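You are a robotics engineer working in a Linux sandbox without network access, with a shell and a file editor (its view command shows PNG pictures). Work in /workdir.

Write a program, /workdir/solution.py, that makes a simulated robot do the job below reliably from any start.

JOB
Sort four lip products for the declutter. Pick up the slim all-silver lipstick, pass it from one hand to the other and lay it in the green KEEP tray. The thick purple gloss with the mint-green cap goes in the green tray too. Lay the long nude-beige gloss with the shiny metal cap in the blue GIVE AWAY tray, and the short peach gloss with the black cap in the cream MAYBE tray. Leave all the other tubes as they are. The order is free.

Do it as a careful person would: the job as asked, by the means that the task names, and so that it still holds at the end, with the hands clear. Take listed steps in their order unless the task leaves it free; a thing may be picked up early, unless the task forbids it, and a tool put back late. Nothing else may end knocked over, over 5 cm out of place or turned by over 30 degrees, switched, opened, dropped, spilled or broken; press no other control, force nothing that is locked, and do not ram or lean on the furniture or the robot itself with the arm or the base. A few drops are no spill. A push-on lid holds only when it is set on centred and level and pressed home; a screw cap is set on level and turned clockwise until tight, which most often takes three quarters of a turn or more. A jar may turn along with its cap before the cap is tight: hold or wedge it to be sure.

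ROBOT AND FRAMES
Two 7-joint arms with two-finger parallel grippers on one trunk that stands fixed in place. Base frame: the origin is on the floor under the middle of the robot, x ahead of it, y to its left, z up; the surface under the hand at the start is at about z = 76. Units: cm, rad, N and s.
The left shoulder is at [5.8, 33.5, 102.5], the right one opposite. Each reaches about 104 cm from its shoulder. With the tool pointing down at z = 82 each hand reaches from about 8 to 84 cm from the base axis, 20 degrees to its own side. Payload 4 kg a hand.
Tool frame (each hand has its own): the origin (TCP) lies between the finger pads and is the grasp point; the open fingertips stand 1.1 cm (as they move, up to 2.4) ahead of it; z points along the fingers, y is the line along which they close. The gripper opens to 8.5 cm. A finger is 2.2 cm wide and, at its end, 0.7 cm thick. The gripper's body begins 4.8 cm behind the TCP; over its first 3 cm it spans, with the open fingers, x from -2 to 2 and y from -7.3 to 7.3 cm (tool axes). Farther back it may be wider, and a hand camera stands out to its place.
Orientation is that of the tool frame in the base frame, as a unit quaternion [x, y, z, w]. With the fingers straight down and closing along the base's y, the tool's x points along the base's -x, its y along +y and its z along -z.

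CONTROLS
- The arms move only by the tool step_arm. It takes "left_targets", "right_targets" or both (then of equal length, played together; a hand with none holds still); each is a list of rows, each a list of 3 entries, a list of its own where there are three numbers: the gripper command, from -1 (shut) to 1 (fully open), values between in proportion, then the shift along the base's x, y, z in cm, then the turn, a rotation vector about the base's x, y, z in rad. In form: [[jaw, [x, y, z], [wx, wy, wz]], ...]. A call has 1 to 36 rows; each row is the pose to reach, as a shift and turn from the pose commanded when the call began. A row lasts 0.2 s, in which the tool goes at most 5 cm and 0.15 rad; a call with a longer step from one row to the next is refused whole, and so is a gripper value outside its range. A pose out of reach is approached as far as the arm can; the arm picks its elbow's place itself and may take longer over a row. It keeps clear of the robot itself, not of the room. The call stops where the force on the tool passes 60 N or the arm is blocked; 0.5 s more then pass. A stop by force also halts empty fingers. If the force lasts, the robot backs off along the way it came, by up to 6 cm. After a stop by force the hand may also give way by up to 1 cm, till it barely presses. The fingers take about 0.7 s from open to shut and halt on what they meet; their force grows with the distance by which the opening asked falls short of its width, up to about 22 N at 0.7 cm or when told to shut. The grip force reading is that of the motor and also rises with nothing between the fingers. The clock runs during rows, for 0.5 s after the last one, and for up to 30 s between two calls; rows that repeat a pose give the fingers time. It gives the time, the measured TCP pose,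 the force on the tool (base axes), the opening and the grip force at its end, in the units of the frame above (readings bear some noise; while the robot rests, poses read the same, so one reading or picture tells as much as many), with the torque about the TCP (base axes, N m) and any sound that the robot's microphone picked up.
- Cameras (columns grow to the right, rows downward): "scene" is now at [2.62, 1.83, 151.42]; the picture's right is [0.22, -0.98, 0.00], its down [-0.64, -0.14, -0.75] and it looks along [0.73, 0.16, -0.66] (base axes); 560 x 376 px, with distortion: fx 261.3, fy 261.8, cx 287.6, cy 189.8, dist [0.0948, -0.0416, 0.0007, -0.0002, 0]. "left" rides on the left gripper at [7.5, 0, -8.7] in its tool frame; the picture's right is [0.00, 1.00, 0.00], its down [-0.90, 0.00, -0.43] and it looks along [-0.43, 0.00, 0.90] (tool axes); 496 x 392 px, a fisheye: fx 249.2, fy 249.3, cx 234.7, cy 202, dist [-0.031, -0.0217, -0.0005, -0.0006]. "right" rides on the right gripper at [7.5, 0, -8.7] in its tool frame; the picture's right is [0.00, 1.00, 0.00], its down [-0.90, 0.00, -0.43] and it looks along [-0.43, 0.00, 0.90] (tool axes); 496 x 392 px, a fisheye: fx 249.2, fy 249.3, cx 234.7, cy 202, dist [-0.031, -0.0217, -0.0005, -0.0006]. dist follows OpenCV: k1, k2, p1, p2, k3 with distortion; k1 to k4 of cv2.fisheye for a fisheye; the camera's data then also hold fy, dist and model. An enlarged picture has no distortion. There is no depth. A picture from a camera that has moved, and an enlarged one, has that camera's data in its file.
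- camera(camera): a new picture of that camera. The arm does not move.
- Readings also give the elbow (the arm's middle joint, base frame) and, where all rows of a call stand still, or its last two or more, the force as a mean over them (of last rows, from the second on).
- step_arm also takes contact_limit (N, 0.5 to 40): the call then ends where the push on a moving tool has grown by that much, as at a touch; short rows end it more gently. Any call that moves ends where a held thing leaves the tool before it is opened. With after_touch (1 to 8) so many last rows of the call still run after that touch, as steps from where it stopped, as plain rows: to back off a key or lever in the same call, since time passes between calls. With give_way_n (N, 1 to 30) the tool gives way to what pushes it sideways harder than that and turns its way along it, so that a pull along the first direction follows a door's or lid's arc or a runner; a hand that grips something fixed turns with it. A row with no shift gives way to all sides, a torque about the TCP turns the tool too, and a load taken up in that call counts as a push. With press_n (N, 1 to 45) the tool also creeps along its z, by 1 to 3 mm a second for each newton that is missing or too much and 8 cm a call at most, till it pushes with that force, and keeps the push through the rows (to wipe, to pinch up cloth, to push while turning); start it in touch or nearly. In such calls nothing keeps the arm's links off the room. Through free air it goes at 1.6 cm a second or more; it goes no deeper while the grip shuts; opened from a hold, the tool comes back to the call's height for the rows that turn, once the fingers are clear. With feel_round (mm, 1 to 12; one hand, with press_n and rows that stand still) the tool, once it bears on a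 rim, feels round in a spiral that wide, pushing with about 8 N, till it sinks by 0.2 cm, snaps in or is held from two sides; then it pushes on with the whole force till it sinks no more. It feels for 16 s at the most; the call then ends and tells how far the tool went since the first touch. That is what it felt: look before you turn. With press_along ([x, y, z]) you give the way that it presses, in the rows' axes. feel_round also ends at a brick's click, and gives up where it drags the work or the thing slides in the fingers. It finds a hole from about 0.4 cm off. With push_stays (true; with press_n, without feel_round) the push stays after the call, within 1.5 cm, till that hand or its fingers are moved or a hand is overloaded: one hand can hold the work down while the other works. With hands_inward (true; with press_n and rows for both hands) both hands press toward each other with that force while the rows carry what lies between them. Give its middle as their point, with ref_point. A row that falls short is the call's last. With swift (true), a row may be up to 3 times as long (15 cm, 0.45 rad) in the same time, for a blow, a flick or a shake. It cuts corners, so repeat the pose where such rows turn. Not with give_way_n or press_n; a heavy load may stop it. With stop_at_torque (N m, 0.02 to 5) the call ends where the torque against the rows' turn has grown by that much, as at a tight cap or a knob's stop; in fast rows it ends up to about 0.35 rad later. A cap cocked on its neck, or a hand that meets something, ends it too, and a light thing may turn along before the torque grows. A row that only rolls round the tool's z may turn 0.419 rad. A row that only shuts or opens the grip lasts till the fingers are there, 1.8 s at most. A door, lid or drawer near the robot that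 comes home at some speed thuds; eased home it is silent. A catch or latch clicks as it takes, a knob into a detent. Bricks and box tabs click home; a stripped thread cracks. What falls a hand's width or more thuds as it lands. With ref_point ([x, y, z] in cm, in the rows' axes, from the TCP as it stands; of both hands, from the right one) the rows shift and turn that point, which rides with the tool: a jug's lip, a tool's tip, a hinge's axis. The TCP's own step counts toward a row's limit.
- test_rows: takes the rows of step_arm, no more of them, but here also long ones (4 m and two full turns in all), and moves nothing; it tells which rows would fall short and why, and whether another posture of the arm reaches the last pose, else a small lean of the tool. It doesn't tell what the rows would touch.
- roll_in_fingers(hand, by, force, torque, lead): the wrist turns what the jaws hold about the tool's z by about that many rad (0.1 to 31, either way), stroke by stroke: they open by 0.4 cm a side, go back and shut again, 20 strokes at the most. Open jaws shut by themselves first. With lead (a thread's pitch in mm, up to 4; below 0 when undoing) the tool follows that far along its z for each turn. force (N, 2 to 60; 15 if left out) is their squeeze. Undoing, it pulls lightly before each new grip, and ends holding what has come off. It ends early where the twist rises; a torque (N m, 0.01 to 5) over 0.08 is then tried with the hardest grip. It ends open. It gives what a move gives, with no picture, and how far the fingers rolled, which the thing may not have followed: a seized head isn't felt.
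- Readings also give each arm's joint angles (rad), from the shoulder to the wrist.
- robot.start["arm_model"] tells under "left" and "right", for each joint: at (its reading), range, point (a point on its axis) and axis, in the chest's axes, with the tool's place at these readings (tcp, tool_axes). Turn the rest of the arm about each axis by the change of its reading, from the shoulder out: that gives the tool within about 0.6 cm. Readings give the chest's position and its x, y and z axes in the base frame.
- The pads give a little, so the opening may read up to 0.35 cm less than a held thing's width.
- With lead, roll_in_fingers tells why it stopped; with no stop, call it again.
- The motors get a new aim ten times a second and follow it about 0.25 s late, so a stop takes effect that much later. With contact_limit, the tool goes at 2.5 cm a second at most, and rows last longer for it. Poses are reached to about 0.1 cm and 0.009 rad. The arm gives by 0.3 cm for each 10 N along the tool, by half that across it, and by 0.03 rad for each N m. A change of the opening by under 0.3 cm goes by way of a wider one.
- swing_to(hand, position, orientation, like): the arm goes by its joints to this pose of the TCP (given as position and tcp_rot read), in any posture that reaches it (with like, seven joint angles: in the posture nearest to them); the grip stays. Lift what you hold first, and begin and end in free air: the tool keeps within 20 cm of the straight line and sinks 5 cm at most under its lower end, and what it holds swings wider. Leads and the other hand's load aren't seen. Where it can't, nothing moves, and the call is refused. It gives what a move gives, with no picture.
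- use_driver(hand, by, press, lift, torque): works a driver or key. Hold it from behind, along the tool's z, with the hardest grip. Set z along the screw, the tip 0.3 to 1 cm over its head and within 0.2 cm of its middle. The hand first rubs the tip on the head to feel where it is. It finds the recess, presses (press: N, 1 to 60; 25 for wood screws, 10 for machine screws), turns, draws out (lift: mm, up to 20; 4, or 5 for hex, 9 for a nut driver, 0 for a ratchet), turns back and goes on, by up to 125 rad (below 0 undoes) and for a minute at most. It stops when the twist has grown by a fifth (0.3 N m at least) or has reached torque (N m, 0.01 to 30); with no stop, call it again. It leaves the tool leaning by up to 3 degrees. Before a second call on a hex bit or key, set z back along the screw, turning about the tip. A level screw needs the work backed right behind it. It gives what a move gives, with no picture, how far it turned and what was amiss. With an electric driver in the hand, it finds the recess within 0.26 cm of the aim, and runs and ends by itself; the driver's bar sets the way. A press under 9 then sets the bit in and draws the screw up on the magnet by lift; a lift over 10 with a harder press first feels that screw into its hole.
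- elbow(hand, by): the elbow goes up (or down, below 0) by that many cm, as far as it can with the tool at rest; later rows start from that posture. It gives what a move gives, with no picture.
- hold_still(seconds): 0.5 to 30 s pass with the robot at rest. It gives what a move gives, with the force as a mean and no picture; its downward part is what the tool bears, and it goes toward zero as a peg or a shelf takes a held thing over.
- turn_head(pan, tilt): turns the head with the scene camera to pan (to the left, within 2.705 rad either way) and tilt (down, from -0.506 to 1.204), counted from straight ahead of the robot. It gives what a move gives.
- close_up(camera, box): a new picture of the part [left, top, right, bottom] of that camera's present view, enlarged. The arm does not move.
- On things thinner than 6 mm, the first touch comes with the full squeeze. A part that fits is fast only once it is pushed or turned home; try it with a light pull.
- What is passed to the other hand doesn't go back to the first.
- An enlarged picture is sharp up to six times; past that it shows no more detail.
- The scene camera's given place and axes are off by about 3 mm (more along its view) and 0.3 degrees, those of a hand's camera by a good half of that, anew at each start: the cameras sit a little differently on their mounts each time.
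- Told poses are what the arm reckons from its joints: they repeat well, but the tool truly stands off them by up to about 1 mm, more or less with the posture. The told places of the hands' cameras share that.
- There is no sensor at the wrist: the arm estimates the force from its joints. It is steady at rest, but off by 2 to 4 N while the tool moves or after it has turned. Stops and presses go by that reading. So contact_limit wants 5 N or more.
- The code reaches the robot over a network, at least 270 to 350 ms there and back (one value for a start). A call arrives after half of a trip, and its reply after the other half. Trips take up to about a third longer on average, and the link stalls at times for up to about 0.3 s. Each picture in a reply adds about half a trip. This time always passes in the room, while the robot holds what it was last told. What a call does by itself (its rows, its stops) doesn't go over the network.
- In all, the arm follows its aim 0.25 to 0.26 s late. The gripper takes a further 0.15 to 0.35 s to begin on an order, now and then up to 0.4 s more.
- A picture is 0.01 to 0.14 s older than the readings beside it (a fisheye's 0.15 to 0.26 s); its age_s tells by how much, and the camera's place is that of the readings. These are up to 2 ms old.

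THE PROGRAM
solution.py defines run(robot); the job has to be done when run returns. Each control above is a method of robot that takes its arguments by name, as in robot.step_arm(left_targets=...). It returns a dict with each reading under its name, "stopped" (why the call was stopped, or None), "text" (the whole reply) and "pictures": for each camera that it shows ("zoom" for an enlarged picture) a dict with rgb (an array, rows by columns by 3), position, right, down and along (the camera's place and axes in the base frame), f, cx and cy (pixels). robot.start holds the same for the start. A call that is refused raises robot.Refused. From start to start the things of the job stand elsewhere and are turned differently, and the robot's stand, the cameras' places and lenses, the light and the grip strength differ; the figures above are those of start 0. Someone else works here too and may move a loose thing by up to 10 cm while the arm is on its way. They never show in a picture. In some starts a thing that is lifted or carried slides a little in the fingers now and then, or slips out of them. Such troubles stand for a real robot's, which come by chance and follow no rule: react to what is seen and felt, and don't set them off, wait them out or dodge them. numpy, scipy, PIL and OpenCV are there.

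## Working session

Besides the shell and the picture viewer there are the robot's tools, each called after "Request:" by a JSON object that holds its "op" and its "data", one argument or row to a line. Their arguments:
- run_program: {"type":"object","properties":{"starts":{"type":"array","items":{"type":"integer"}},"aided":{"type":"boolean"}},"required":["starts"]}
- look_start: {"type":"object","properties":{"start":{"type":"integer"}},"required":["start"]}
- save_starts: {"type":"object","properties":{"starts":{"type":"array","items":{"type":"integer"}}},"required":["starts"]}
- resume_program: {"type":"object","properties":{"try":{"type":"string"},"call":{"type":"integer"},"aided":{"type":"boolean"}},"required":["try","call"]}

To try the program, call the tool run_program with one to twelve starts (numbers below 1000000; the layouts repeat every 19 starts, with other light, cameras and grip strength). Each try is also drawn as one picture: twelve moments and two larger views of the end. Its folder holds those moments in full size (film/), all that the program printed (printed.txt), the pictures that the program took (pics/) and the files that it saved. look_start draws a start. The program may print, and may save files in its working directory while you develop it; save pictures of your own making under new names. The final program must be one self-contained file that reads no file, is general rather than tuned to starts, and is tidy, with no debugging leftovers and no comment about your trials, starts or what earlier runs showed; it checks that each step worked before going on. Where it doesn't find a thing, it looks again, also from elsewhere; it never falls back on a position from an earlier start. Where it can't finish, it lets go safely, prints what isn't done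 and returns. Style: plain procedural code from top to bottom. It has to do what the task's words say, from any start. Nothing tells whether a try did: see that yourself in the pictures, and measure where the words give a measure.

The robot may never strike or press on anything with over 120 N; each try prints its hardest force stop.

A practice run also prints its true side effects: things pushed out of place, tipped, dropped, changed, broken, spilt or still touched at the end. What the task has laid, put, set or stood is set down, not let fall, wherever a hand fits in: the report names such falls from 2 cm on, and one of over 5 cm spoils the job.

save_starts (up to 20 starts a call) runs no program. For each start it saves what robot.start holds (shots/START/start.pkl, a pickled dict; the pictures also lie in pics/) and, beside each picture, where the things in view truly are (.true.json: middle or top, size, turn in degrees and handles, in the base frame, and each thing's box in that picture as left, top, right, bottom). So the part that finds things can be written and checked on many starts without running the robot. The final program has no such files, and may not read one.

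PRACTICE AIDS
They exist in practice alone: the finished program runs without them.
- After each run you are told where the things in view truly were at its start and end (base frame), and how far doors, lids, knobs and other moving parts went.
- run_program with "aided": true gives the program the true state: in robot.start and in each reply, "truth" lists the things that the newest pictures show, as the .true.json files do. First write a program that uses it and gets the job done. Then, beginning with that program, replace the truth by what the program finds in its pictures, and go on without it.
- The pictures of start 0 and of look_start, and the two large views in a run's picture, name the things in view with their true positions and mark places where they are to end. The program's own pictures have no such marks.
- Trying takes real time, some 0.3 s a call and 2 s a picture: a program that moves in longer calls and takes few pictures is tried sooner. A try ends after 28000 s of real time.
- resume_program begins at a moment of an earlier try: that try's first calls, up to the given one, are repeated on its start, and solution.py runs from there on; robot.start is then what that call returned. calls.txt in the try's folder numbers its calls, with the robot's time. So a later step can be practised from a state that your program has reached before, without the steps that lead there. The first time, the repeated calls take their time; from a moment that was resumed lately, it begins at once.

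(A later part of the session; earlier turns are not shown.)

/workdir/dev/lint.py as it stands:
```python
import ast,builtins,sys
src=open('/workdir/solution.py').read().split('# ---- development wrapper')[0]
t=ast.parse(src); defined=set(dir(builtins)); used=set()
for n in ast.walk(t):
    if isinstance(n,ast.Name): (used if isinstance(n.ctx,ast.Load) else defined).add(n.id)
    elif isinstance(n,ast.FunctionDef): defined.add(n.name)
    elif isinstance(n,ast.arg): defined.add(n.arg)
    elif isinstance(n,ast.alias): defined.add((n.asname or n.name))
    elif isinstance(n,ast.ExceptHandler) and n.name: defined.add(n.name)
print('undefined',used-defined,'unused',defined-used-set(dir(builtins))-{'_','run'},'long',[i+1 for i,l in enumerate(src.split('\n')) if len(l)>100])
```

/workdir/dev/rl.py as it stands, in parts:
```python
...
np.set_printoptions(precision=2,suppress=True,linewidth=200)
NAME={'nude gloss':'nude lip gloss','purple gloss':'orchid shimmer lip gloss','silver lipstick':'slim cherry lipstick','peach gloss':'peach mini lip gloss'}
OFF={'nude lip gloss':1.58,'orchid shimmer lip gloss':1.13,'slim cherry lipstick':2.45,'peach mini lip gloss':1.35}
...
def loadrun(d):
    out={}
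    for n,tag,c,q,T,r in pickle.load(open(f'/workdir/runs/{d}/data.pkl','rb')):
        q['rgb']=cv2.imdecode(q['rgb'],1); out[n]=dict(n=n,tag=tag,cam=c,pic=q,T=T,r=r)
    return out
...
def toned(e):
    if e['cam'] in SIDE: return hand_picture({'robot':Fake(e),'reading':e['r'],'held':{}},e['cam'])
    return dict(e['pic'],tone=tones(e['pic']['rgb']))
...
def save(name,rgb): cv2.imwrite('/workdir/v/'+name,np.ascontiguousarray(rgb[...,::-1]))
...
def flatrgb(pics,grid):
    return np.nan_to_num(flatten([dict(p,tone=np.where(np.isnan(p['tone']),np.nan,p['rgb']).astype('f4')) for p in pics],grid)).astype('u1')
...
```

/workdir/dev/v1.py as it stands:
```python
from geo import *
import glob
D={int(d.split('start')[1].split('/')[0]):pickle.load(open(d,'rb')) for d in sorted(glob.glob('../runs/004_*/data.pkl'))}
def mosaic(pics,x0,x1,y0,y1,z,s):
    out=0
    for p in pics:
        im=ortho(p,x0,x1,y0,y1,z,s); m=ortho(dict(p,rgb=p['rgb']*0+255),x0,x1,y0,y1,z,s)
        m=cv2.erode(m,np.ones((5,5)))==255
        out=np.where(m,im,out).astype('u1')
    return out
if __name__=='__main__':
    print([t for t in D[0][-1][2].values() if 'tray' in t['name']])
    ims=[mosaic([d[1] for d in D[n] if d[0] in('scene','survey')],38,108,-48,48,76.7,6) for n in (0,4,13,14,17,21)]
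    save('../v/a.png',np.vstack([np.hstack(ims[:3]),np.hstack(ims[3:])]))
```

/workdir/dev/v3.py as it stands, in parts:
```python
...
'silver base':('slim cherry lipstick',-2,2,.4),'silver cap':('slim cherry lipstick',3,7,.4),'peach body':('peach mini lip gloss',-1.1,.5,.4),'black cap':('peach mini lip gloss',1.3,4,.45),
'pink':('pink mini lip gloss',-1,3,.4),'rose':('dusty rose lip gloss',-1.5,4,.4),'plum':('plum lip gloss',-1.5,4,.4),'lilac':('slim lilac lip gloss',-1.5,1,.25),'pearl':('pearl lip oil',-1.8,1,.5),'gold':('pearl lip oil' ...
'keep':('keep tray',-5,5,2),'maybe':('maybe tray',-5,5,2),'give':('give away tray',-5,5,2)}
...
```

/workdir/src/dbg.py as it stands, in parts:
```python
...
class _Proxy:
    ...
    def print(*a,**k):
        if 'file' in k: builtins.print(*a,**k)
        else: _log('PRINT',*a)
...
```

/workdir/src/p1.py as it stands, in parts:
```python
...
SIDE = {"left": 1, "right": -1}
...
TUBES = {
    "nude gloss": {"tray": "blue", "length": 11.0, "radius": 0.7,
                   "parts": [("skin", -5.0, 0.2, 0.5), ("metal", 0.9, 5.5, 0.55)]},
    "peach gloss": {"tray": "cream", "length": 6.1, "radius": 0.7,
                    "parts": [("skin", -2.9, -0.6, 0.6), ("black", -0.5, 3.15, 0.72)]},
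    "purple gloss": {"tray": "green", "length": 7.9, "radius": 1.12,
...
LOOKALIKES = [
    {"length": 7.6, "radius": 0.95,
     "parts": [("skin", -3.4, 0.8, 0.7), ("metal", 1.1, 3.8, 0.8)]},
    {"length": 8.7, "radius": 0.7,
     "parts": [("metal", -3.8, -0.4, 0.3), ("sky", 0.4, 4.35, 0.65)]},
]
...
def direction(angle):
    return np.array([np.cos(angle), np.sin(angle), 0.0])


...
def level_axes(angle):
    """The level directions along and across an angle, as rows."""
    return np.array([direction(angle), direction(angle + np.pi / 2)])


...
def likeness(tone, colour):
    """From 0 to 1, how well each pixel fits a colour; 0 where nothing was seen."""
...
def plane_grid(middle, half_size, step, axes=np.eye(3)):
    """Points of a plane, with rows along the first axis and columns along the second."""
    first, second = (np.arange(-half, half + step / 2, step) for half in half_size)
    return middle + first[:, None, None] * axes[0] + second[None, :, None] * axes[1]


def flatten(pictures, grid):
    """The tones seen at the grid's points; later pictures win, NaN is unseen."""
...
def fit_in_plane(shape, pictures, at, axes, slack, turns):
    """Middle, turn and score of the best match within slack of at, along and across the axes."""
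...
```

View /workdir/v/a.png

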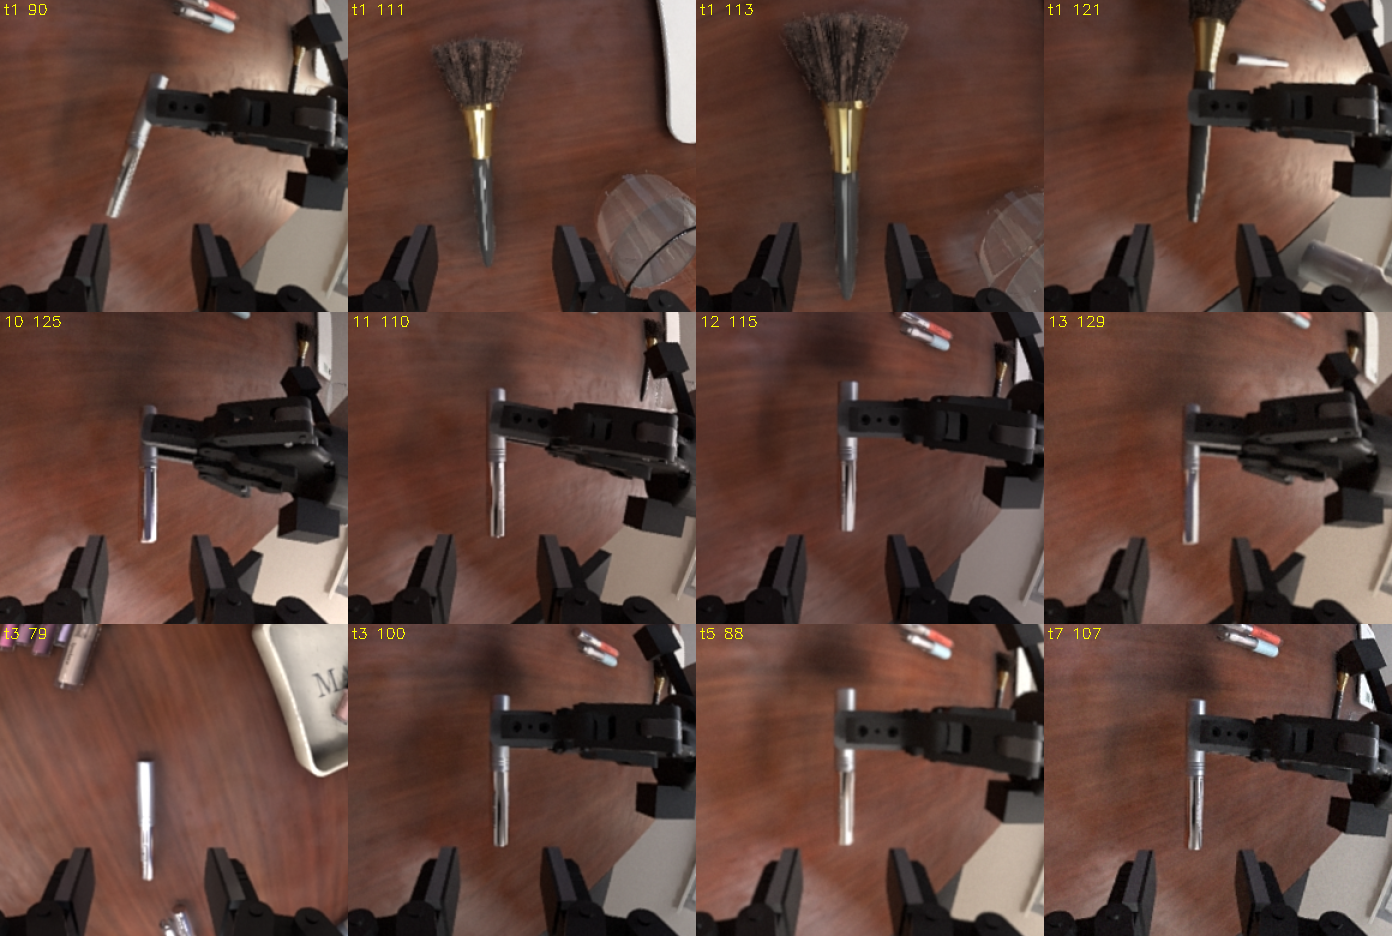

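```bash
cd /workdir/dev; cat > ds.py <<'EOF'
from rl import *
import os
OBJ={'nude':('nude lip gloss',1.58,' wand'),'purple':('orchid shimmer lip gloss',1.13,' wand'),'silver':('slim cherry lipstick',2.45,' cap'),'peach':('peach mini lip gloss',1.35,' wand'),'pearl':('pearl lip oil',1.15,' wand'),'clear':('clear lip gloss',1.55,' wand'),'coral':('coral lip gloss',1.55,' wand')}
FULL={'nude':'nude gloss','purple':'purple gloss','silver':'silver lipstick','peach':'peach gloss'}
def true_pose(T,k):
    if k=='brush':
        t=T.get('makeup brush')
        return t and (np.r_[(t['centre']-3.4*direction(np.radians(t['yaw'])))[:2],76.7],np.radians(t['yaw']))
    n,off,suf=OBJ[k]; t=T.get(n); w=T.get(n+suf)
    if not t or 'yaw' not in t: return None
    a=np.radians(t['yaw']+90)
    if w and np.linalg.norm(np.subtract(w['centre'],t['centre']))<5.2 and np.subtract(w['centre'],t['centre'])@direction(a)<0: a+=np.pi
    return np.array(t['centre'])+off*direction(a),a
def views(pattern):
    for d in sorted(glob.glob('/workdir/runs/'+pattern+'/data.pkl')):
        d=d.split('/')[-2]; R=loadrun(d)
        for n,e in R.items():
            if e['cam']=='scene' and n+4 in R: yield d,n,'survey',[R[n+i] for i in range(5)],R[n+4]['T']
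            elif e['cam'] in SIDE: yield d,n,e['tag'],[e],e['T']
EOF
cat > t8.py <<'EOF'
from ds import *
SH=[TUBES['nude gloss'],TUBES['silver lipstick'],*LOOKALIKES]; rows={}; strips={}
seen=set()
for d,n,tag,es,T in views('010*'):
    if not(tag=='survey' or tag.startswith('pick_up')): continue
    pics=None
    for k in ('nude','silver','pearl','clear','brush'):
        tp=true_pose(T,k)
        if not tp or tp[0][2]>76.95: continue
        if tag=='survey':
            key=(d,k,*tp[0].round())
            if key in seen: continue
            seen.add(key)
        elif np.linalg.norm((tp[0]-es[0]['r'][es[0]['cam']+'_position'])[:2])>9: continue
        pics=pics or [toned(e) for e in es]
        eye=np.array(pics[0]['position'])
        fits=[max((fit_in_plane(s,pics,tp[0],level_axes(tp[1]+f),(2.2,1.3 if tag=='survey' and k!='clear' else .6),range(-2,3,2)) for f in (0,np.pi)),key=lambda f:f[2]) for s in SH]
        rows.setdefault((k,tag[:4]),[]).append([f[2] for f in fits])
        at=max(fits,key=lambda f:f[2])[0]
        strips.setdefault((k,tag[:4]),[]).append(flatrgb(pics,plane_grid(at,(7,1.3),.08,level_axes(tp[1]))))
for k,v in sorted(rows.items()):
    v=np.array(v); print(k,len(v),'min',v.min(0),'med',np.median(v,0),'max',v.max(0))
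print(np.array(rows['silver','surv']).T); print(np.array(rows['silver','pick']).T)
pad=lambda l:np.hstack((l+[l[0]*0]*20)[:20])
save('a.png',np.vstack([np.hstack([pad(strips[k,'surv'])[:,:11*33],pad(strips[k,'pick'])]) for k in ('nude','silver','pearl','clear','brush')]))
EOF
python t8.py
```

```text
('brush', 'pick') 2 min [0.09 0.54 0.07 0.31] med [0.15 0.56 0.1  0.34] max [0.21 0.57 0.13 0.38]
('brush', 'surv') 9 min [0.   0.47 0.   0.18] med [0.15 0.53 0.11 0.25] max [0.24 0.6  0.17 0.34]
('clear', 'pick') 30 min [0.   0.   0.02 0.  ] med [0.15 0.25 0.27 0.7 ] max [0.46 0.64 0.53 0.86]
('clear', 'surv') 9 min [0.1  0.18 0.16 0.47] med [0.17 0.25 0.25 0.82] max [0.26 0.39 0.32 0.85]
('nude', 'pick') 18 min [0.74 0.37 0.47 0.06] med [0.8  0.42 0.54 0.16] max [0.85 0.5  0.58 0.25]
('nude', 'surv') 9 min [0.93 0.5  0.67 0.09] med [0.95 0.56 0.68 0.25] max [0.97 0.72 0.73 0.5 ]
('pearl', 'pick') 10 min [0.44 0.36 0.5  0.07] med [0.46 0.42 0.56 0.14] max [0.48 0.48 0.62 0.26]
('pearl', 'surv') 8 min [0.45 0.59 0.74 0.22] med [0.5  0.6  0.78 0.27] max [0.54 0.63 0.82 0.29]
('silver', 'pick') 17 min [0.62 0.76 0.45 0.01] med [0.74 0.86 0.54 0.25] max [0.83 0.9  0.62 0.57]
('silver', 'surv') 9 min [0.43 0.8  0.36 0.77] med [0.5  0.89 0.43 0.82] max [0.59 0.96 0.47 0.85]
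[[0.49 0.43 0.44 0.5  0.59 0.45 0.59 0.53 0.52]
 [0.89 0.8  0.88 0.93 0.93 0.88 0.91 0.89 0.96]
 [0.38 0.36 0.42 0.43 0.46 0.37 0.47 0.43 0.44]
 [0.82 0.85 0.84 0.79 0.81 0.8  0.83 0.83 0.77]]
[[0.7  0.76 0.63 0.69 0.63 0.62 0.71 0.74 0.66 0.68 0.8  0.78 0.83 0.77 0.76 0.76 0.75]
 [0.88 0.87 0.86 0.88 0.9  0.87 0.8  0.76 0.88 0.85 0.8  0.79 0.79 0.83 0.83 0.86 0.86]
 [0.49 0.52 0.45 0.52 0.46 0.5  0.52 0.56 0.49 0.54 0.59 0.58 0.62 0.58 0.57 0.54 0.58]
 [0.4  0.4  0.57 0.49 0.53 0.54 0.22 0.13 0.37 0.38 0.01 0.05 0.07 0.25 0.2  0.22 0.25]]
```

View /workdir/v/a.png

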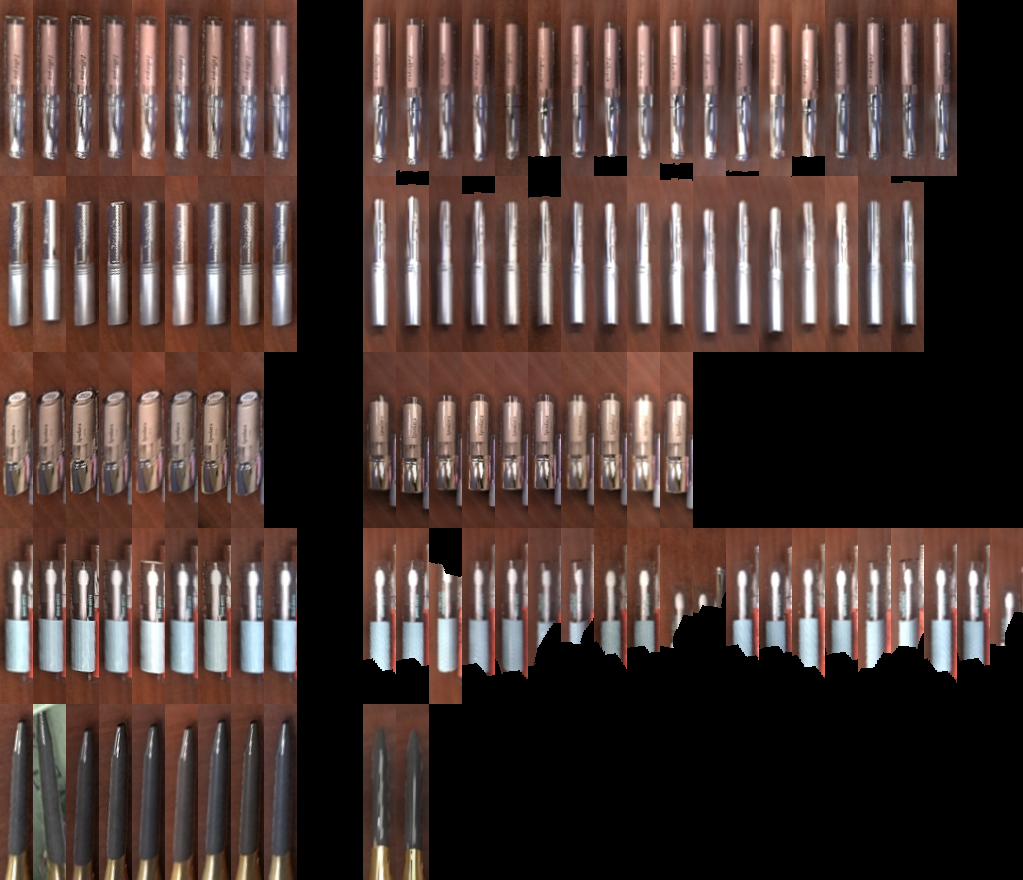

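```bash
cd /workdir/dev; cat > t9.py <<'EOF'
from ds import *
import v1
def allviews():
    yield from views('0[01][089]*')
    for n,D in v1.D.items():
        if n==21: continue
        yield f'4_{n}',0,'survey',[dict(cam='scene',pic=d[1],r=d[3]) for d in D[:5]],D[4][2]
        for i,(tag,p,T,r) in enumerate(D):
            if tag.endswith('high'):
                cam=min(SIDE,key=lambda h:np.linalg.norm(np.subtract(r[h+'_position'],p['position'])))
                yield f'4_{n}',i,'pick_up',[dict(cam=cam,pic=p,r=r)],T
if __name__=='__main__':
  rows={}; seen=set()
  for d,n,tag,es,T in allviews():
    if not(tag=='survey' or 'pick_up' in tag): continue
    pics=None
    for k,names in (('nude',('nude','silver')),('silver',('nude','silver')),('pearl',('nude','silver')),('clear',('silver',)),('brush',('silver','peach')),('peach',('peach',)),('purple',('purple',))):
        tp=true_pose(T,k)
        if not tp or tp[0][2]>76.95+.3*(k=='purple'): continue
        if tag=='survey':
            key=(d,k,*tp[0].round())
            if key in seen: continue
            seen.add(key)
        elif np.linalg.norm((tp[0]-es[0]['r'][es[0]['cam']+'_position'])[:2])>(9 if k in('pearl','clear') else 6.5): continue
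        pics=pics or [toned(e) for e in es]
        for nm in names:
            s=TUBES[FULL[nm]]
            at,turn,sc,f=max(((*fit_in_plane(s,pics,tp[0],level_axes(tp[1]+f),(2.2,1.3 if tag=='survey' and k!='clear' else .6),range(-2,7 if k=='purple' else 3,2)),f) for f in (0,np.pi)),key=lambda f:f[2])
            if sc<.4 and k!=nm: continue
            ax=level_axes(tp[1]+f+turn); feat=[sc]
            for c,a,b,h in s['parts']:
                feat+=list(np.nanmedian(flatten(pics,plane_grid(at+ax[0]*(a+b)/2,((b-a)/2,h*.7),.08,ax)),axis=(0,1)))
            L=s['length']/2
            w=lambda c,h:likeness(flatten(pics,plane_grid(at+ax[0]*c,(h,.35),.08,ax)),'wood').mean()
            feat+=[max(w(s['parts'][0][1]+.6,.4),w(s['parts'][1][2]-.6,.4)),min(w(-L-1.2,.5),w(L+1.2,.5))]
            rows.setdefault((nm,k,tag=='survey'),[]).append(feat)
  for k,v in sorted(rows.items()):
    v=np.array(v); print(k,len(v)); print('   ',v.min(0)); print('   ',v.max(0))
EOF
python t9.py
```

```text
('nude', 'nude', False) 28
    [ 0.73  0.54  0.14 -0.07  0.42  0.03 -0.01  0.    0.  ]
    [ 0.85  0.76  0.26 -0.01  0.63  0.1   0.06  0.22  1.  ]
('nude', 'nude', True) 27
    [ 0.82  0.72  0.17 -0.09  0.41  0.02 -0.06  0.    1.  ]
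    [0.98 1.01 0.26 0.01 0.82 0.11 0.05 0.05 1.  ]
('nude', 'pearl', False) 19
    [ 0.44  0.26  0.14 -0.09  0.16  0.13 -0.15  1.    1.  ]
    [ 0.55  0.81  0.25 -0.06  0.49  0.43 -0.05  1.    1.  ]
('nude', 'pearl', True) 18
    [ 0.45  0.79  0.1  -0.05  0.32  0.09 -0.05  1.    1.  ]
    [ 0.6   1.08  0.11 -0.01  1.03  0.12  0.    1.    1.  ]
('nude', 'silver', False) 37
    [ 0.54  0.68  0.06 -0.06  0.73 -0.   -0.05  0.07  0.  ]
    [0.83 0.97 0.12 0.01 1.15 0.07 0.03 0.75 1.  ]
('nude', 'silver', True) 25
    [ 0.43  0.49  0.01 -0.07  0.98 -0.06 -0.05  0.11  1.  ]
    [0.67 0.85 0.09 0.03 1.19 0.04 0.11 0.83 1.  ]
('peach', 'peach', False) 30
    [ 0.53  0.78  0.03 -0.04 -0.85  0.03 -0.    0.    0.  ]
    [ 0.85  1.    0.27 -0.   -0.59  0.18  0.04  0.04  1.  ]
('peach', 'peach', True) 25
    [ 0.7   0.97  0.09  0.01 -0.79 -0.01  0.05  0.    0.96]
    [ 0.9   1.22  0.19  0.07 -0.54  0.06  0.11  0.05  1.  ]
('purple', 'purple', False) 34
    [ 0.81  0.2   0.25  0.28 -0.76 -0.36 -0.11  0.    0.  ]
    [ 0.98  0.66  0.36  0.41 -0.32 -0.27  0.06  0.    1.  ]
('purple', 'purple', True) 27
    [ 0.69  0.68  0.05  0.13  0.93 -0.39 -0.15  0.    1.  ]
    [ 0.91  1.13  0.27  0.26  1.34 -0.19  0.1   0.    1.  ]
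('silver', 'brush', False) 2
    [ 0.54  0.06  0.04 -0.02  0.18  0.04 -0.01  0.01  0.  ]
    [ 0.57  0.1   0.06 -0.01  0.25  0.04 -0.01  0.06  0.04]
('silver', 'brush', True) 24
    [ 0.46  0.04 -0.04  0.01  0.1  -0.04  0.    0.    0.  ]
    [0.6  0.29 0.04 0.08 0.27 0.05 0.08 0.35 0.  ]
('silver', 'clear', False) 8
    [ 0.42  0.58  0.05 -0.03  0.74 -0.08 -0.02  0.12  0.  ]
    [ 0.64  0.79  0.12 -0.    1.06  0.02  0.02  1.    0.  ]
('silver', 'nude', False) 23
    [ 0.41  0.26  0.09 -0.03  0.34  0.04 -0.04  0.    0.  ]
    [0.64 0.64 0.25 0.01 0.6  0.25 0.07 1.   0.51]
('silver', 'nude', True) 26
    [ 0.45  0.36  0.03 -0.05  0.61  0.02 -0.07  0.    0.  ]
    [0.76 0.83 0.21 0.05 1.03 0.24 0.05 1.   0.22]
('silver', 'pearl', False) 14
    [ 0.41  0.5   0.1  -0.07  0.2   0.13 -0.09  1.    1.  ]
    [ 0.51  0.84  0.17 -0.05  0.68  0.27 -0.06  1.    1.  ]
('silver', 'pearl', True) 18
    [ 0.59  0.29  0.08 -0.02  1.    0.08 -0.03  0.62  1.  ]
    [0.69 0.67 0.1  0.01 1.08 0.11 0.01 1.   1.  ]
('silver', 'silver', False) 37
    [ 0.74  0.7   0.03 -0.05  0.73 -0.   -0.05  0.    0.  ]
    [0.9  1.01 0.11 0.02 1.15 0.07 0.03 0.12 1.  ]
('silver', 'silver', True) 25
    [ 0.8   0.53  0.01 -0.05  0.97 -0.06 -0.06  0.    1.  ]
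    [0.96 0.9  0.08 0.07 1.19 0.04 0.11 0.   1.  ]
```

```bash
cd /workdir && cat build.sh && cat src/p1.py
```

```text
#!/bin/sh
cd /workdir
if [ "$1" = final ]; then cat src/p1.py src/p2.py src/p3.py > solution.py; else cat src/p1.py src/p2.py src/p3.py src/dbg.py > solution.py; fi
python -c "exec(open('solution.py').read())" && wc -l solution.py
python dev/lint.py
"""Sort four lip products into the KEEP, GIVE AWAY and MAYBE trays.

Lengths are in cm and angles in rad, in the base frame unless said otherwise.
A tool pose is the array [x, y, z, heading, pitch, roll]. With all three angles
at zero the fingers point down and the hand camera is on the far side; pitch
swings the fingertips out along the heading, and roll swings them to its left.
A tube or tray that was found is a dict with its middle "at" and its "angle",
which for a tube points toward the cap.
"""
import itertools

import cv2
import numpy as np
from scipy.optimize import minimize
from scipy.spatial.transform import Rotation

TABLE = 76.0
UP = np.array([0.0, 0.0, 1.0])
SIDE = {"left": 1, "right": -1}
OTHER = {"left": "right", "right": "left"}
WORK_MIDDLE = np.array([70.0, 0.0, TABLE])
WORK_HALF_SIZE = np.array([34.0, 46.0])

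LEFT_SHOULDER = np.array([5.8, 33.5, 102.5])
WRIST_TO_TCP = 31.0
LONGEST_STRETCH = 72.0
FULL_OPENING = 8.5
PARK_POSE = np.array([42.0, 42.0, 100.0, 0.0, 0.0, 0.0])
PARK_JOINTS = [-0.35, 0.26, -0.2, 1.71, 0.05, 1.17, 0.1]
PITCHES = np.radians(range(0, 56, 5))
HEADINGS = np.radians(sorted(range(-120, 121, 6), key=abs))
PAD_CLEARANCE = 0.12
RELEASE_GAP = 0.35
CARRY_HEIGHT = 4.5
TRAVEL_HEIGHT = TABLE + 18
REGRASP_COST = 4.0
GIVER_SHIFT = 2.7
RECEIVER_GRIP = {"shift": -2.0, "deeper": 0.3}

# Each part of a tube is (colour, from, to, half width), measured from its middle.
TUBES = {
    "nude gloss": {"tray": "blue", "length": 11.0, "radius": 0.7,
                   "parts": [("skin", -5.0, 0.2, 0.5), ("metal", 0.9, 5.5, 0.55)]},
    "peach gloss": {"tray": "cream", "length": 6.1, "radius": 0.7,
                    "parts": [("skin", -2.9, -0.6, 0.6), ("black", -0.5, 3.15, 0.72)]},
    "purple gloss": {"tray": "green", "length": 7.9, "radius": 1.12,
                     "parts": [("purple", -3.4, 0.7, 0.85), ("mint", 0.9, 3.95, 1.05)]},
    "silver lipstick": {"tray": "green", "length": 9.6, "radius": 0.62,
                        "parts": [("metal", -4.8, 0.0, 0.5), ("satin", 0.0, 4.8, 0.58)]},
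}
LOOKALIKES = [
    {"length": 7.6, "radius": 0.95,
     "parts": [("skin", -3.4, 0.8, 0.7), ("metal", 1.1, 3.8, 0.8)]},
    {"length": 8.7, "radius": 0.7,
     "parts": [("metal", -3.8, -0.4, 0.3), ("sky", 0.4, 4.35, 0.65)]},
]
TO_PASS = "silver lipstick"
LEAST_MATCH = 0.42

TRAYS = ("green", "cream", "blue")
TRAY_OUTER = np.array([8.5, 5.75])
TRAY_INNER = np.array([7.8, 5.0])
TRAY_FLOOR = 0.4
TRAY_HEIGHT = 2.8

# Ranges of log lightness, log red/green and log blue/green, in a picture
# balanced so that the table's wood has the tone WOOD.
WOOD = np.array([0.0, 0.47, -0.2], np.float32)
COLOURS = {
    "wood": ((-2.0, 0.55), (0.33, 1.0), (-0.6, -0.04)),
    "skin": ((0.45, 1.6), (0.10, 0.29), (-0.09, 0.04)),
    "black": ((-3.0, -0.42), (-0.12, 0.24), (-0.12, 0.2)),
    "purple": ((-0.1, 1.4), (0.08, 0.45), (0.14, 0.6)),
    "mint": ((-1.3, 1.6), (-1.0, -0.2), (-0.35, 0.25)),
    "metal": ((-0.2, 1.8), (-0.04, 0.16), (-0.07, 0.22)),
    "satin": ((0.3, 1.8), (-0.03, 0.14), (-0.04, 0.13)),
    "sky": ((0.5, 1.8), (-0.25, -0.02), (-0.03, 0.14)),
    "green": ((0.4, 1.5), (-0.2, -0.04), (-0.2, -0.02)),
    "cream": ((0.7, 1.8), (-0.02, 0.12), (-0.14, 0.0)),
    "blue": ((0.4, 1.5), (-0.25, -0.04), (0.07, 0.3)),
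    "pale": ((0.25, 2.0), (-0.25, 0.16), (-0.2, 0.3)),
}
COLOUR_FADE = (0.25, 0.08, 0.07)


# ---------------------------------------------------------------- geometry

def wrap(angle):
    return (angle + np.pi) % (2 * np.pi) - np.pi


def direction(angle):
    return np.array([np.cos(angle), np.sin(angle), 0.0])


def tool_axes(angles):
    """The tool's x, y and z axes, as columns, for (heading, pitch, roll)."""
    heading, pitch, roll = angles
    return Rotation.from_euler("ZXY", [heading, roll, -pitch]).as_matrix() * [1, -1, -1]


def tool_angles(axes):
    heading, roll, pitch = Rotation.from_matrix(axes * [1, -1, -1]).as_euler("ZXY")
    return np.array([heading, -pitch, roll])


def to_base(pose, points):
    """Tool-frame points in the base frame."""
    return pose[:3] + points @ tool_axes(pose[3:]).T


def raised(pose, height, back=0.0):
    """A pose lifted by height and drawn back along its fingers."""
    return np.append(to_base(pose, -back * UP) + height * UP, pose[3:])


def level_axes(angle):
    """The level directions along and across an angle, as rows."""
    return np.array([direction(angle), direction(angle + np.pi / 2)])


def to_local(thing, points):
    """Where points lie along and across a tube or tray."""
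    return (points - thing["at"]) @ level_axes(thing["angle"]).T


def outside(thing, half_size, corner, points):
    """Level distance from a rounded rectangle about a thing; negative inside it."""
    over = np.abs(to_local(thing, points)) - half_size + corner
    along, across = over[..., 0], over[..., 1]
    return (np.hypot(np.maximum(along, 0), np.maximum(across, 0))
            + np.minimum(np.maximum(along, across), 0) - corner)


def tip_reach(opening):
    """How far the fingertips stand ahead of the TCP."""
    return np.sqrt(5.715 ** 2 - (opening / 2 - 0.55) ** 2) - 3.27


def hand_boxes(opening):
    """Points on the long edges of boxes, in the tool frame, that cover the gripper."""
    gap, tip = opening / 2, tip_reach(opening)
    finger = [((-1.1, 1.1), (gap, gap + 0.7), (tip - 3.8, tip)),
              ((-0.7, 0.7), (gap, gap + 1.35), (tip - 2.2, tip - 0.6)),
              ((-1.4, 1.4), (gap + 0.2, gap + 1.6), (tip - 5.2, tip - 3.8)),
              ((-1.4, 1.4), (gap + 0.2, gap + 3.3), (tip - 6.5, tip - 4.4)),
              ((-2.0, 2.0), (0.0, gap + 1.6), (-8.5, -4.2)),
              ((-1.0, 1.0), (3.0, 6.3 + gap / 4), (-9.0, tip - 7.0))]
    boxes = [(x, (sign * y[0], sign * y[1]), z) for x, y, z in finger for sign in (1, -1)]
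    boxes += [((-5.3, -3.0), (-1.6, 1.6), (-12.2, -8.5)),
              ((-3.5, 3.5), (-3.5, 3.5), (-18.0, -10.3)),
              ((6.5, 9.8), (-1.5, 1.5), (-11.7, -8.3))]
    return [np.array(list(itertools.product(x, y, np.linspace(*z, 8 if z[1] == tip else 3))))
            for x, y, z in boxes]


def seen_at_level(eye, points, level):
    """Where the lines of sight through points cross the height level."""
    return eye + (points - eye) * (level - eye[2]) / (points[..., 2:] - eye[2])


# ---------------------------------------------------------------- pictures

def project(picture, points):
    """Column and row of base-frame points; far outside for what is out of view."""
    offset = points - np.asarray(picture["position"])
    x, y, z = (offset @ np.asarray(picture[axis]) for axis in ("right", "down", "along"))
    across = np.hypot(x, y) + 1e-9
    angle = np.arctan2(across, z)
    if picture.get("model") == "fisheye":
        radius = angle * np.polyval([*picture["dist"][3::-1], 1], angle ** 2)
    else:
        radius = np.tan(np.minimum(angle, 1.2))
        if picture.get("dist") is not None:
            radius = radius * np.polyval([*picture["dist"][1::-1], 1], radius ** 2)
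    column = picture["cx"] + picture["f"] * radius * x / across
    row = picture["cy"] + picture.get("fy", picture["f"]) * radius * y / across
    return np.where(angle < 0.98, column, -1e4), row


def tones(rgb):
    """Log lightness and two log colour ratios, balanced on the wood in view."""
    red, green, blue = np.moveaxis(np.log(np.asarray(rgb, np.float32) + 8), 2, 0)
    tone = np.dstack([(red + green + blue) / 3, red - green, blue - green])
    tone = cv2.GaussianBlur(tone, (0, 0), 0.7)
    wood = tone[(tone[..., 1] > 0.27) & (tone[..., 2] < 0.05)]
    reference = np.median(wood, axis=0) if len(wood) > 500 else WOOD + np.float32([4.3, 0, 0])
    return tone - reference + WOOD


def likeness(tone, colour):
    """From 0 to 1, how well each pixel fits a colour; 0 where nothing was seen."""
    miss = 0.0
    for channel, (low, high) in enumerate(COLOURS[colour]):
        value = tone[..., channel]
        miss = miss + (np.maximum(np.maximum(low - value, value - high), 0)
                       / COLOUR_FADE[channel]) ** 2
    return np.nan_to_num(np.clip(1 - np.sqrt(miss), 0, 1))


def plane_grid(middle, half_size, step, axes=np.eye(3)):
    """Points of a plane, with rows along the first axis and columns along the second."""
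    first, second = (np.arange(-half, half + step / 2, step) for half in half_size)
    return middle + first[:, None, None] * axes[0] + second[None, :, None] * axes[1]


def flatten(pictures, grid):
    """The tones seen at the grid's points; later pictures win, NaN is unseen."""
    flat = np.full(grid.shape, np.nan, np.float32)
    for picture in pictures:
        column, row = project(picture, grid)
        seen = cv2.remap(picture["tone"], column.astype(np.float32), row.astype(np.float32),
                         cv2.INTER_LINEAR, borderValue=(np.nan,) * 3)
        flat = np.where(np.isnan(seen), flat, seen)
    return flat


# ---------------------------------------------------------------- finding things

def patch(reach, step, angle, start, end, half_width):
    """A soft-edged, turned rectangle on a square kernel."""
    count = int(reach / step) + 1
    first, second = np.mgrid[-count:count + 1, -count:count + 1].astype(np.float32) * step
    along = first * float(np.cos(angle)) + second * float(np.sin(angle))
    across = second * float(np.cos(angle)) - first * float(np.sin(angle))
    depth = np.minimum(np.minimum(along - start, end - along), half_width - np.abs(across))
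    return np.clip(depth / step + 0.5, 0, 1)


def match_shape(shape, flat, step, angles):
    """Per cell, the best score and its angle: each part has its colour, its surround has not."""
    end = shape["length"] / 2
    reach = np.hypot(end + 1, shape["radius"] + 1)
    maps = [likeness(flat, part[0]) for part in shape["parts"]]
    best = np.zeros(flat.shape[:2])
    best_angle = np.zeros(flat.shape[:2])
    for angle in angles:
        whole = patch(reach, step, angle, -end - 0.1, end + 0.1, shape["radius"] + 0.1)
        score = 1.0
        for seen, (_, start, stop, half) in zip(maps, shape["parts"]):
            inner = patch(reach, step, angle, start, stop, half)
            ring = patch(reach, step, angle, start - 1, stop + 1, half + 1) * (1 - whole)
            kernel = inner / inner.sum() - ring / ring.sum()
            fit = cv2.filter2D(seen, -1, kernel, borderType=cv2.BORDER_CONSTANT)
            score = score * np.maximum(fit, 0)
        best_angle[score > best] = angle
        best = np.maximum(best, score)
    return best ** (1 / len(maps)), best_angle


def peak(scores):
    return np.unravel_index(scores.argmax(), scores.shape)


def fit_in_plane(shape, pictures, at, axes, slack, turns):
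    """Middle, turn and score of the best match within slack of at, along and across the axes."""
    grid = plane_grid(at, np.add(slack, (6.8, 2.9)), 0.08, axes)
    scores, angles = match_shape(shape, flatten(pictures, grid), 0.08, np.radians(turns))
    scores *= (np.abs((grid - at) @ np.transpose(axes)) < slack).all(axis=2)
    cell = peak(scores)
    return grid[cell], angles[cell], scores[cell]


def fit_tube(shape, pictures, at, angle):
    """The exact place of a tube that lies about at the given place and angle, either way round."""
    fits = []
    for way in (angle, angle + np.pi):
        middle, turn, score = fit_in_plane(shape, pictures, at, level_axes(way), (2.2, 0.6),
                                           range(-6, 7))
        fits.append({"at": middle, "angle": way + turn, "score": score})
    return max(fits, key=lambda fit: fit["score"])


def is_really(tube, pictures):
    """Whether a match is slim, is whole and fits no other kind of tube better."""
    shape = TUBES[tube["name"]]
    grid = plane_grid(tube["at"], (6, 4.5), 0.1, level_axes(tube["angle"]))
    flat = flatten(pictures, grid)
    along, across = np.moveaxis(to_local(tube, grid), 2, 0)
    for colour, start, stop, half in shape["parts"]:
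        seen = likeness(flat, colour)
        for low, high in ((start, (start + stop) / 2), ((start + stop) / 2, stop)):
            stretch = (along > low) & (along < high)
            beside = [stretch & (sign * across > shape["radius"] + 0.2) for sign in (1, -1)]
            within = seen[stretch & (np.abs(across) < half)].mean()
            if within - max(seen[flank].mean() for flank in beside) < 0.22:
                return False
    rivals = [other for other in [*TUBES.values(), *LOOKALIKES] if other is not shape]
    return all(fit_tube(rival, pictures, tube["at"], tube["angle"])["score"] < tube["score"]
               for rival in rivals)


def floor_under(trays, point):
    """Height of the table, or of a tray's floor, under a point."""
    in_tray = any(outside(tray, TRAY_INNER, 1.0, point) < 0.3 for tray in trays.values())
    return TABLE + TRAY_FLOOR * in_tray


def behind_wall(trays, eye, point):
    """Whether a tray's near wall stands between the eye and a point."""
    at_rim = seen_at_level(eye, point, TABLE + TRAY_HEIGHT)
    return any(outside(tray, TRAY_OUTER, 1.5, point) < 0 < outside(tray, TRAY_OUTER, 1.5, at_rim)
               for tray in trays.values())


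def find_tube(name, pictures, trays, middle, half_size):
    """The named tube, if it lies in the level area about middle; else None."""
    shape = TUBES[name]
    eye = np.asarray(pictures[0]["position"])
    grid = plane_grid(np.append(middle[:2], TABLE + shape["radius"]), np.add(half_size, 5), 0.25)
    scores, angles = match_shape(shape, flatten(pictures, grid), 0.25, np.radians(range(0, 360, 6)))
    scores *= (np.abs(grid - middle)[..., :2] < half_size).all(axis=2)
    best, least = None, LEAST_MATCH
    for _ in range(12):
        cell = peak(scores)
        if scores[cell] < 0.8 * least:
            break
        level = floor_under(trays, grid[cell]) + shape["radius"]
        tube = fit_tube(shape, pictures, seen_at_level(eye, grid[cell], level), angles[cell])
        tube["name"] = name
        if (tube["score"] > least and not behind_wall(trays, eye, tube["at"])
                and is_really(tube, pictures)):
            best, least = tube, tube["score"]
        scores[outside({"at": grid[cell], "angle": angles[cell]}, (5, 1.2), 0, grid) < 0] = 0
    return best


def outside_outline(tray, eye, points):
    """Distance of level points from the outline that a tray has, seen from eye."""
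    distances = []
    for level in (0.2, TRAY_HEIGHT / 2, TRAY_HEIGHT - 0.2):
        behind = seen_at_level(eye, points, TABLE + level)
        taper = 0.12 * (TRAY_HEIGHT - level)
        distances.append(outside(tray, TRAY_OUTER - taper, 1.5, behind))
    return np.min(distances, axis=0)


def fit_tray(guess, pictures):
    """The exact place of a tray near a guess, or None if no tray's outline is there."""
    eye = np.asarray(pictures[0]["position"])
    grid = plane_grid(guess["at"] + 1.4 * UP, (15, 15), 0.25)
    flat = flatten(pictures, grid)
    pale, wood = likeness(flat, "pale"), likeness(flat, "wood")

    def shifted(change):
        return {"at": guess["at"] + [change[0], change[1], 0],
                "angle": guess["angle"] + change[2] / 8}

    def misfit(change):
        covered = np.clip(0.5 - outside_outline(shifted(change), eye, grid) / 0.6, 0, 1)
        return np.sum(covered * (wood - pale))

    simplex = np.vstack([np.zeros(3), np.eye(3)])
    change = minimize(misfit, simplex[0], method="Nelder-Mead",
                      options={"initial_simplex": simplex, "xatol": 0.03, "fatol": 0.5}).x
    distance = outside_outline(shifted(change), eye, grid)
    seen = ~np.isnan(flat[..., 0])
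    within, around = seen & (distance < -0.4), seen & (distance > 0.4) & (distance < 1.2)
    if (np.abs(change).max() > 4 or around.sum() < 300 or wood[within].mean() > 0.08
            or pale[within].mean() < 0.3 or pale[around].mean() > 0.3):
        return None
    return shifted(change)


def find_tray(colour, pictures, middle, half_size):
    """The tray of that colour, if it stands in the area about middle; else None."""
    grid = plane_grid(np.append(middle[:2], TABLE + TRAY_HEIGHT / 2), np.add(half_size, 10), 0.5)
    length, width = TRAY_OUTER + 0.7
    shape = {"length": 2 * length, "radius": width, "parts": [(colour, -length, length, width)]}
    scores, angles = match_shape(shape, flatten(pictures, grid), 0.5, np.radians(range(0, 180, 10)))
    scores *= (np.abs(grid - middle)[..., :2] < half_size).all(axis=2)
    for _ in range(4):
        cell = peak(scores)
        if scores[cell] < LEAST_MATCH / 2:
            break
        tray = fit_tray({"at": np.append(grid[cell][:2], TABLE), "angle": angles[cell]}, pictures)
        if tray:
            return tray
        scores[np.linalg.norm(grid - grid[cell], axis=2) < 8] = 0
    return None


def clutter_map(pictures, trays, middle, half_size, step, without=None):
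    """Signed distance to whatever is not wood, a tray or the tube given as without."""
    eye = np.asarray(pictures[0]["position"])
    grid = plane_grid(np.append(middle[:2], TABLE + 0.7), half_size, step)
    flat = flatten(pictures, grid)
    reddish = flat[..., 1] + flat[..., 2] > 0.45
    taken = ((likeness(flat, "wood") < 0.3) | reddish) & ~np.isnan(flat[..., 0])
    for tray in trays.values():
        taken &= outside_outline(tray, eye, grid) > 0.6
    if without:
        shape = TUBES[without["name"]]
        size = (shape["length"] / 2 + shape["radius"] * 0.6, shape["radius"] * 1.15)
        taken &= outside(without, size, 0, seen_at_level(eye, grid, without["at"][2])) > 0
    speck = np.ones((2 * round(0.2 / step) + 1,) * 2, np.uint8)
    taken = cv2.morphologyEx(taken.astype(np.uint8), cv2.MORPH_OPEN, speck)
    distance = (cv2.distanceTransform(1 - taken, cv2.DIST_L2, cv2.DIST_MASK_PRECISE)
                - cv2.distanceTransform(taken, cv2.DIST_L2, cv2.DIST_MASK_PRECISE))
    return {"distance": np.minimum(distance * step, 20), "corner": grid[0, 0], "step": step,
            "eye": eye}


def clutter_distance(clutter, points):
    """Level distance of points from the clutter; large beyond the map."""
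    cell = np.rint((points[..., :2] - clutter["corner"][:2]) / clutter["step"]).astype(int)
    held_in = np.clip(cell, 0, np.subtract(clutter["distance"].shape, 1))
    distance = clutter["distance"][held_in[..., 0], held_in[..., 1]]
    return np.where((cell == held_in).all(axis=-1), distance, 20.0)
```

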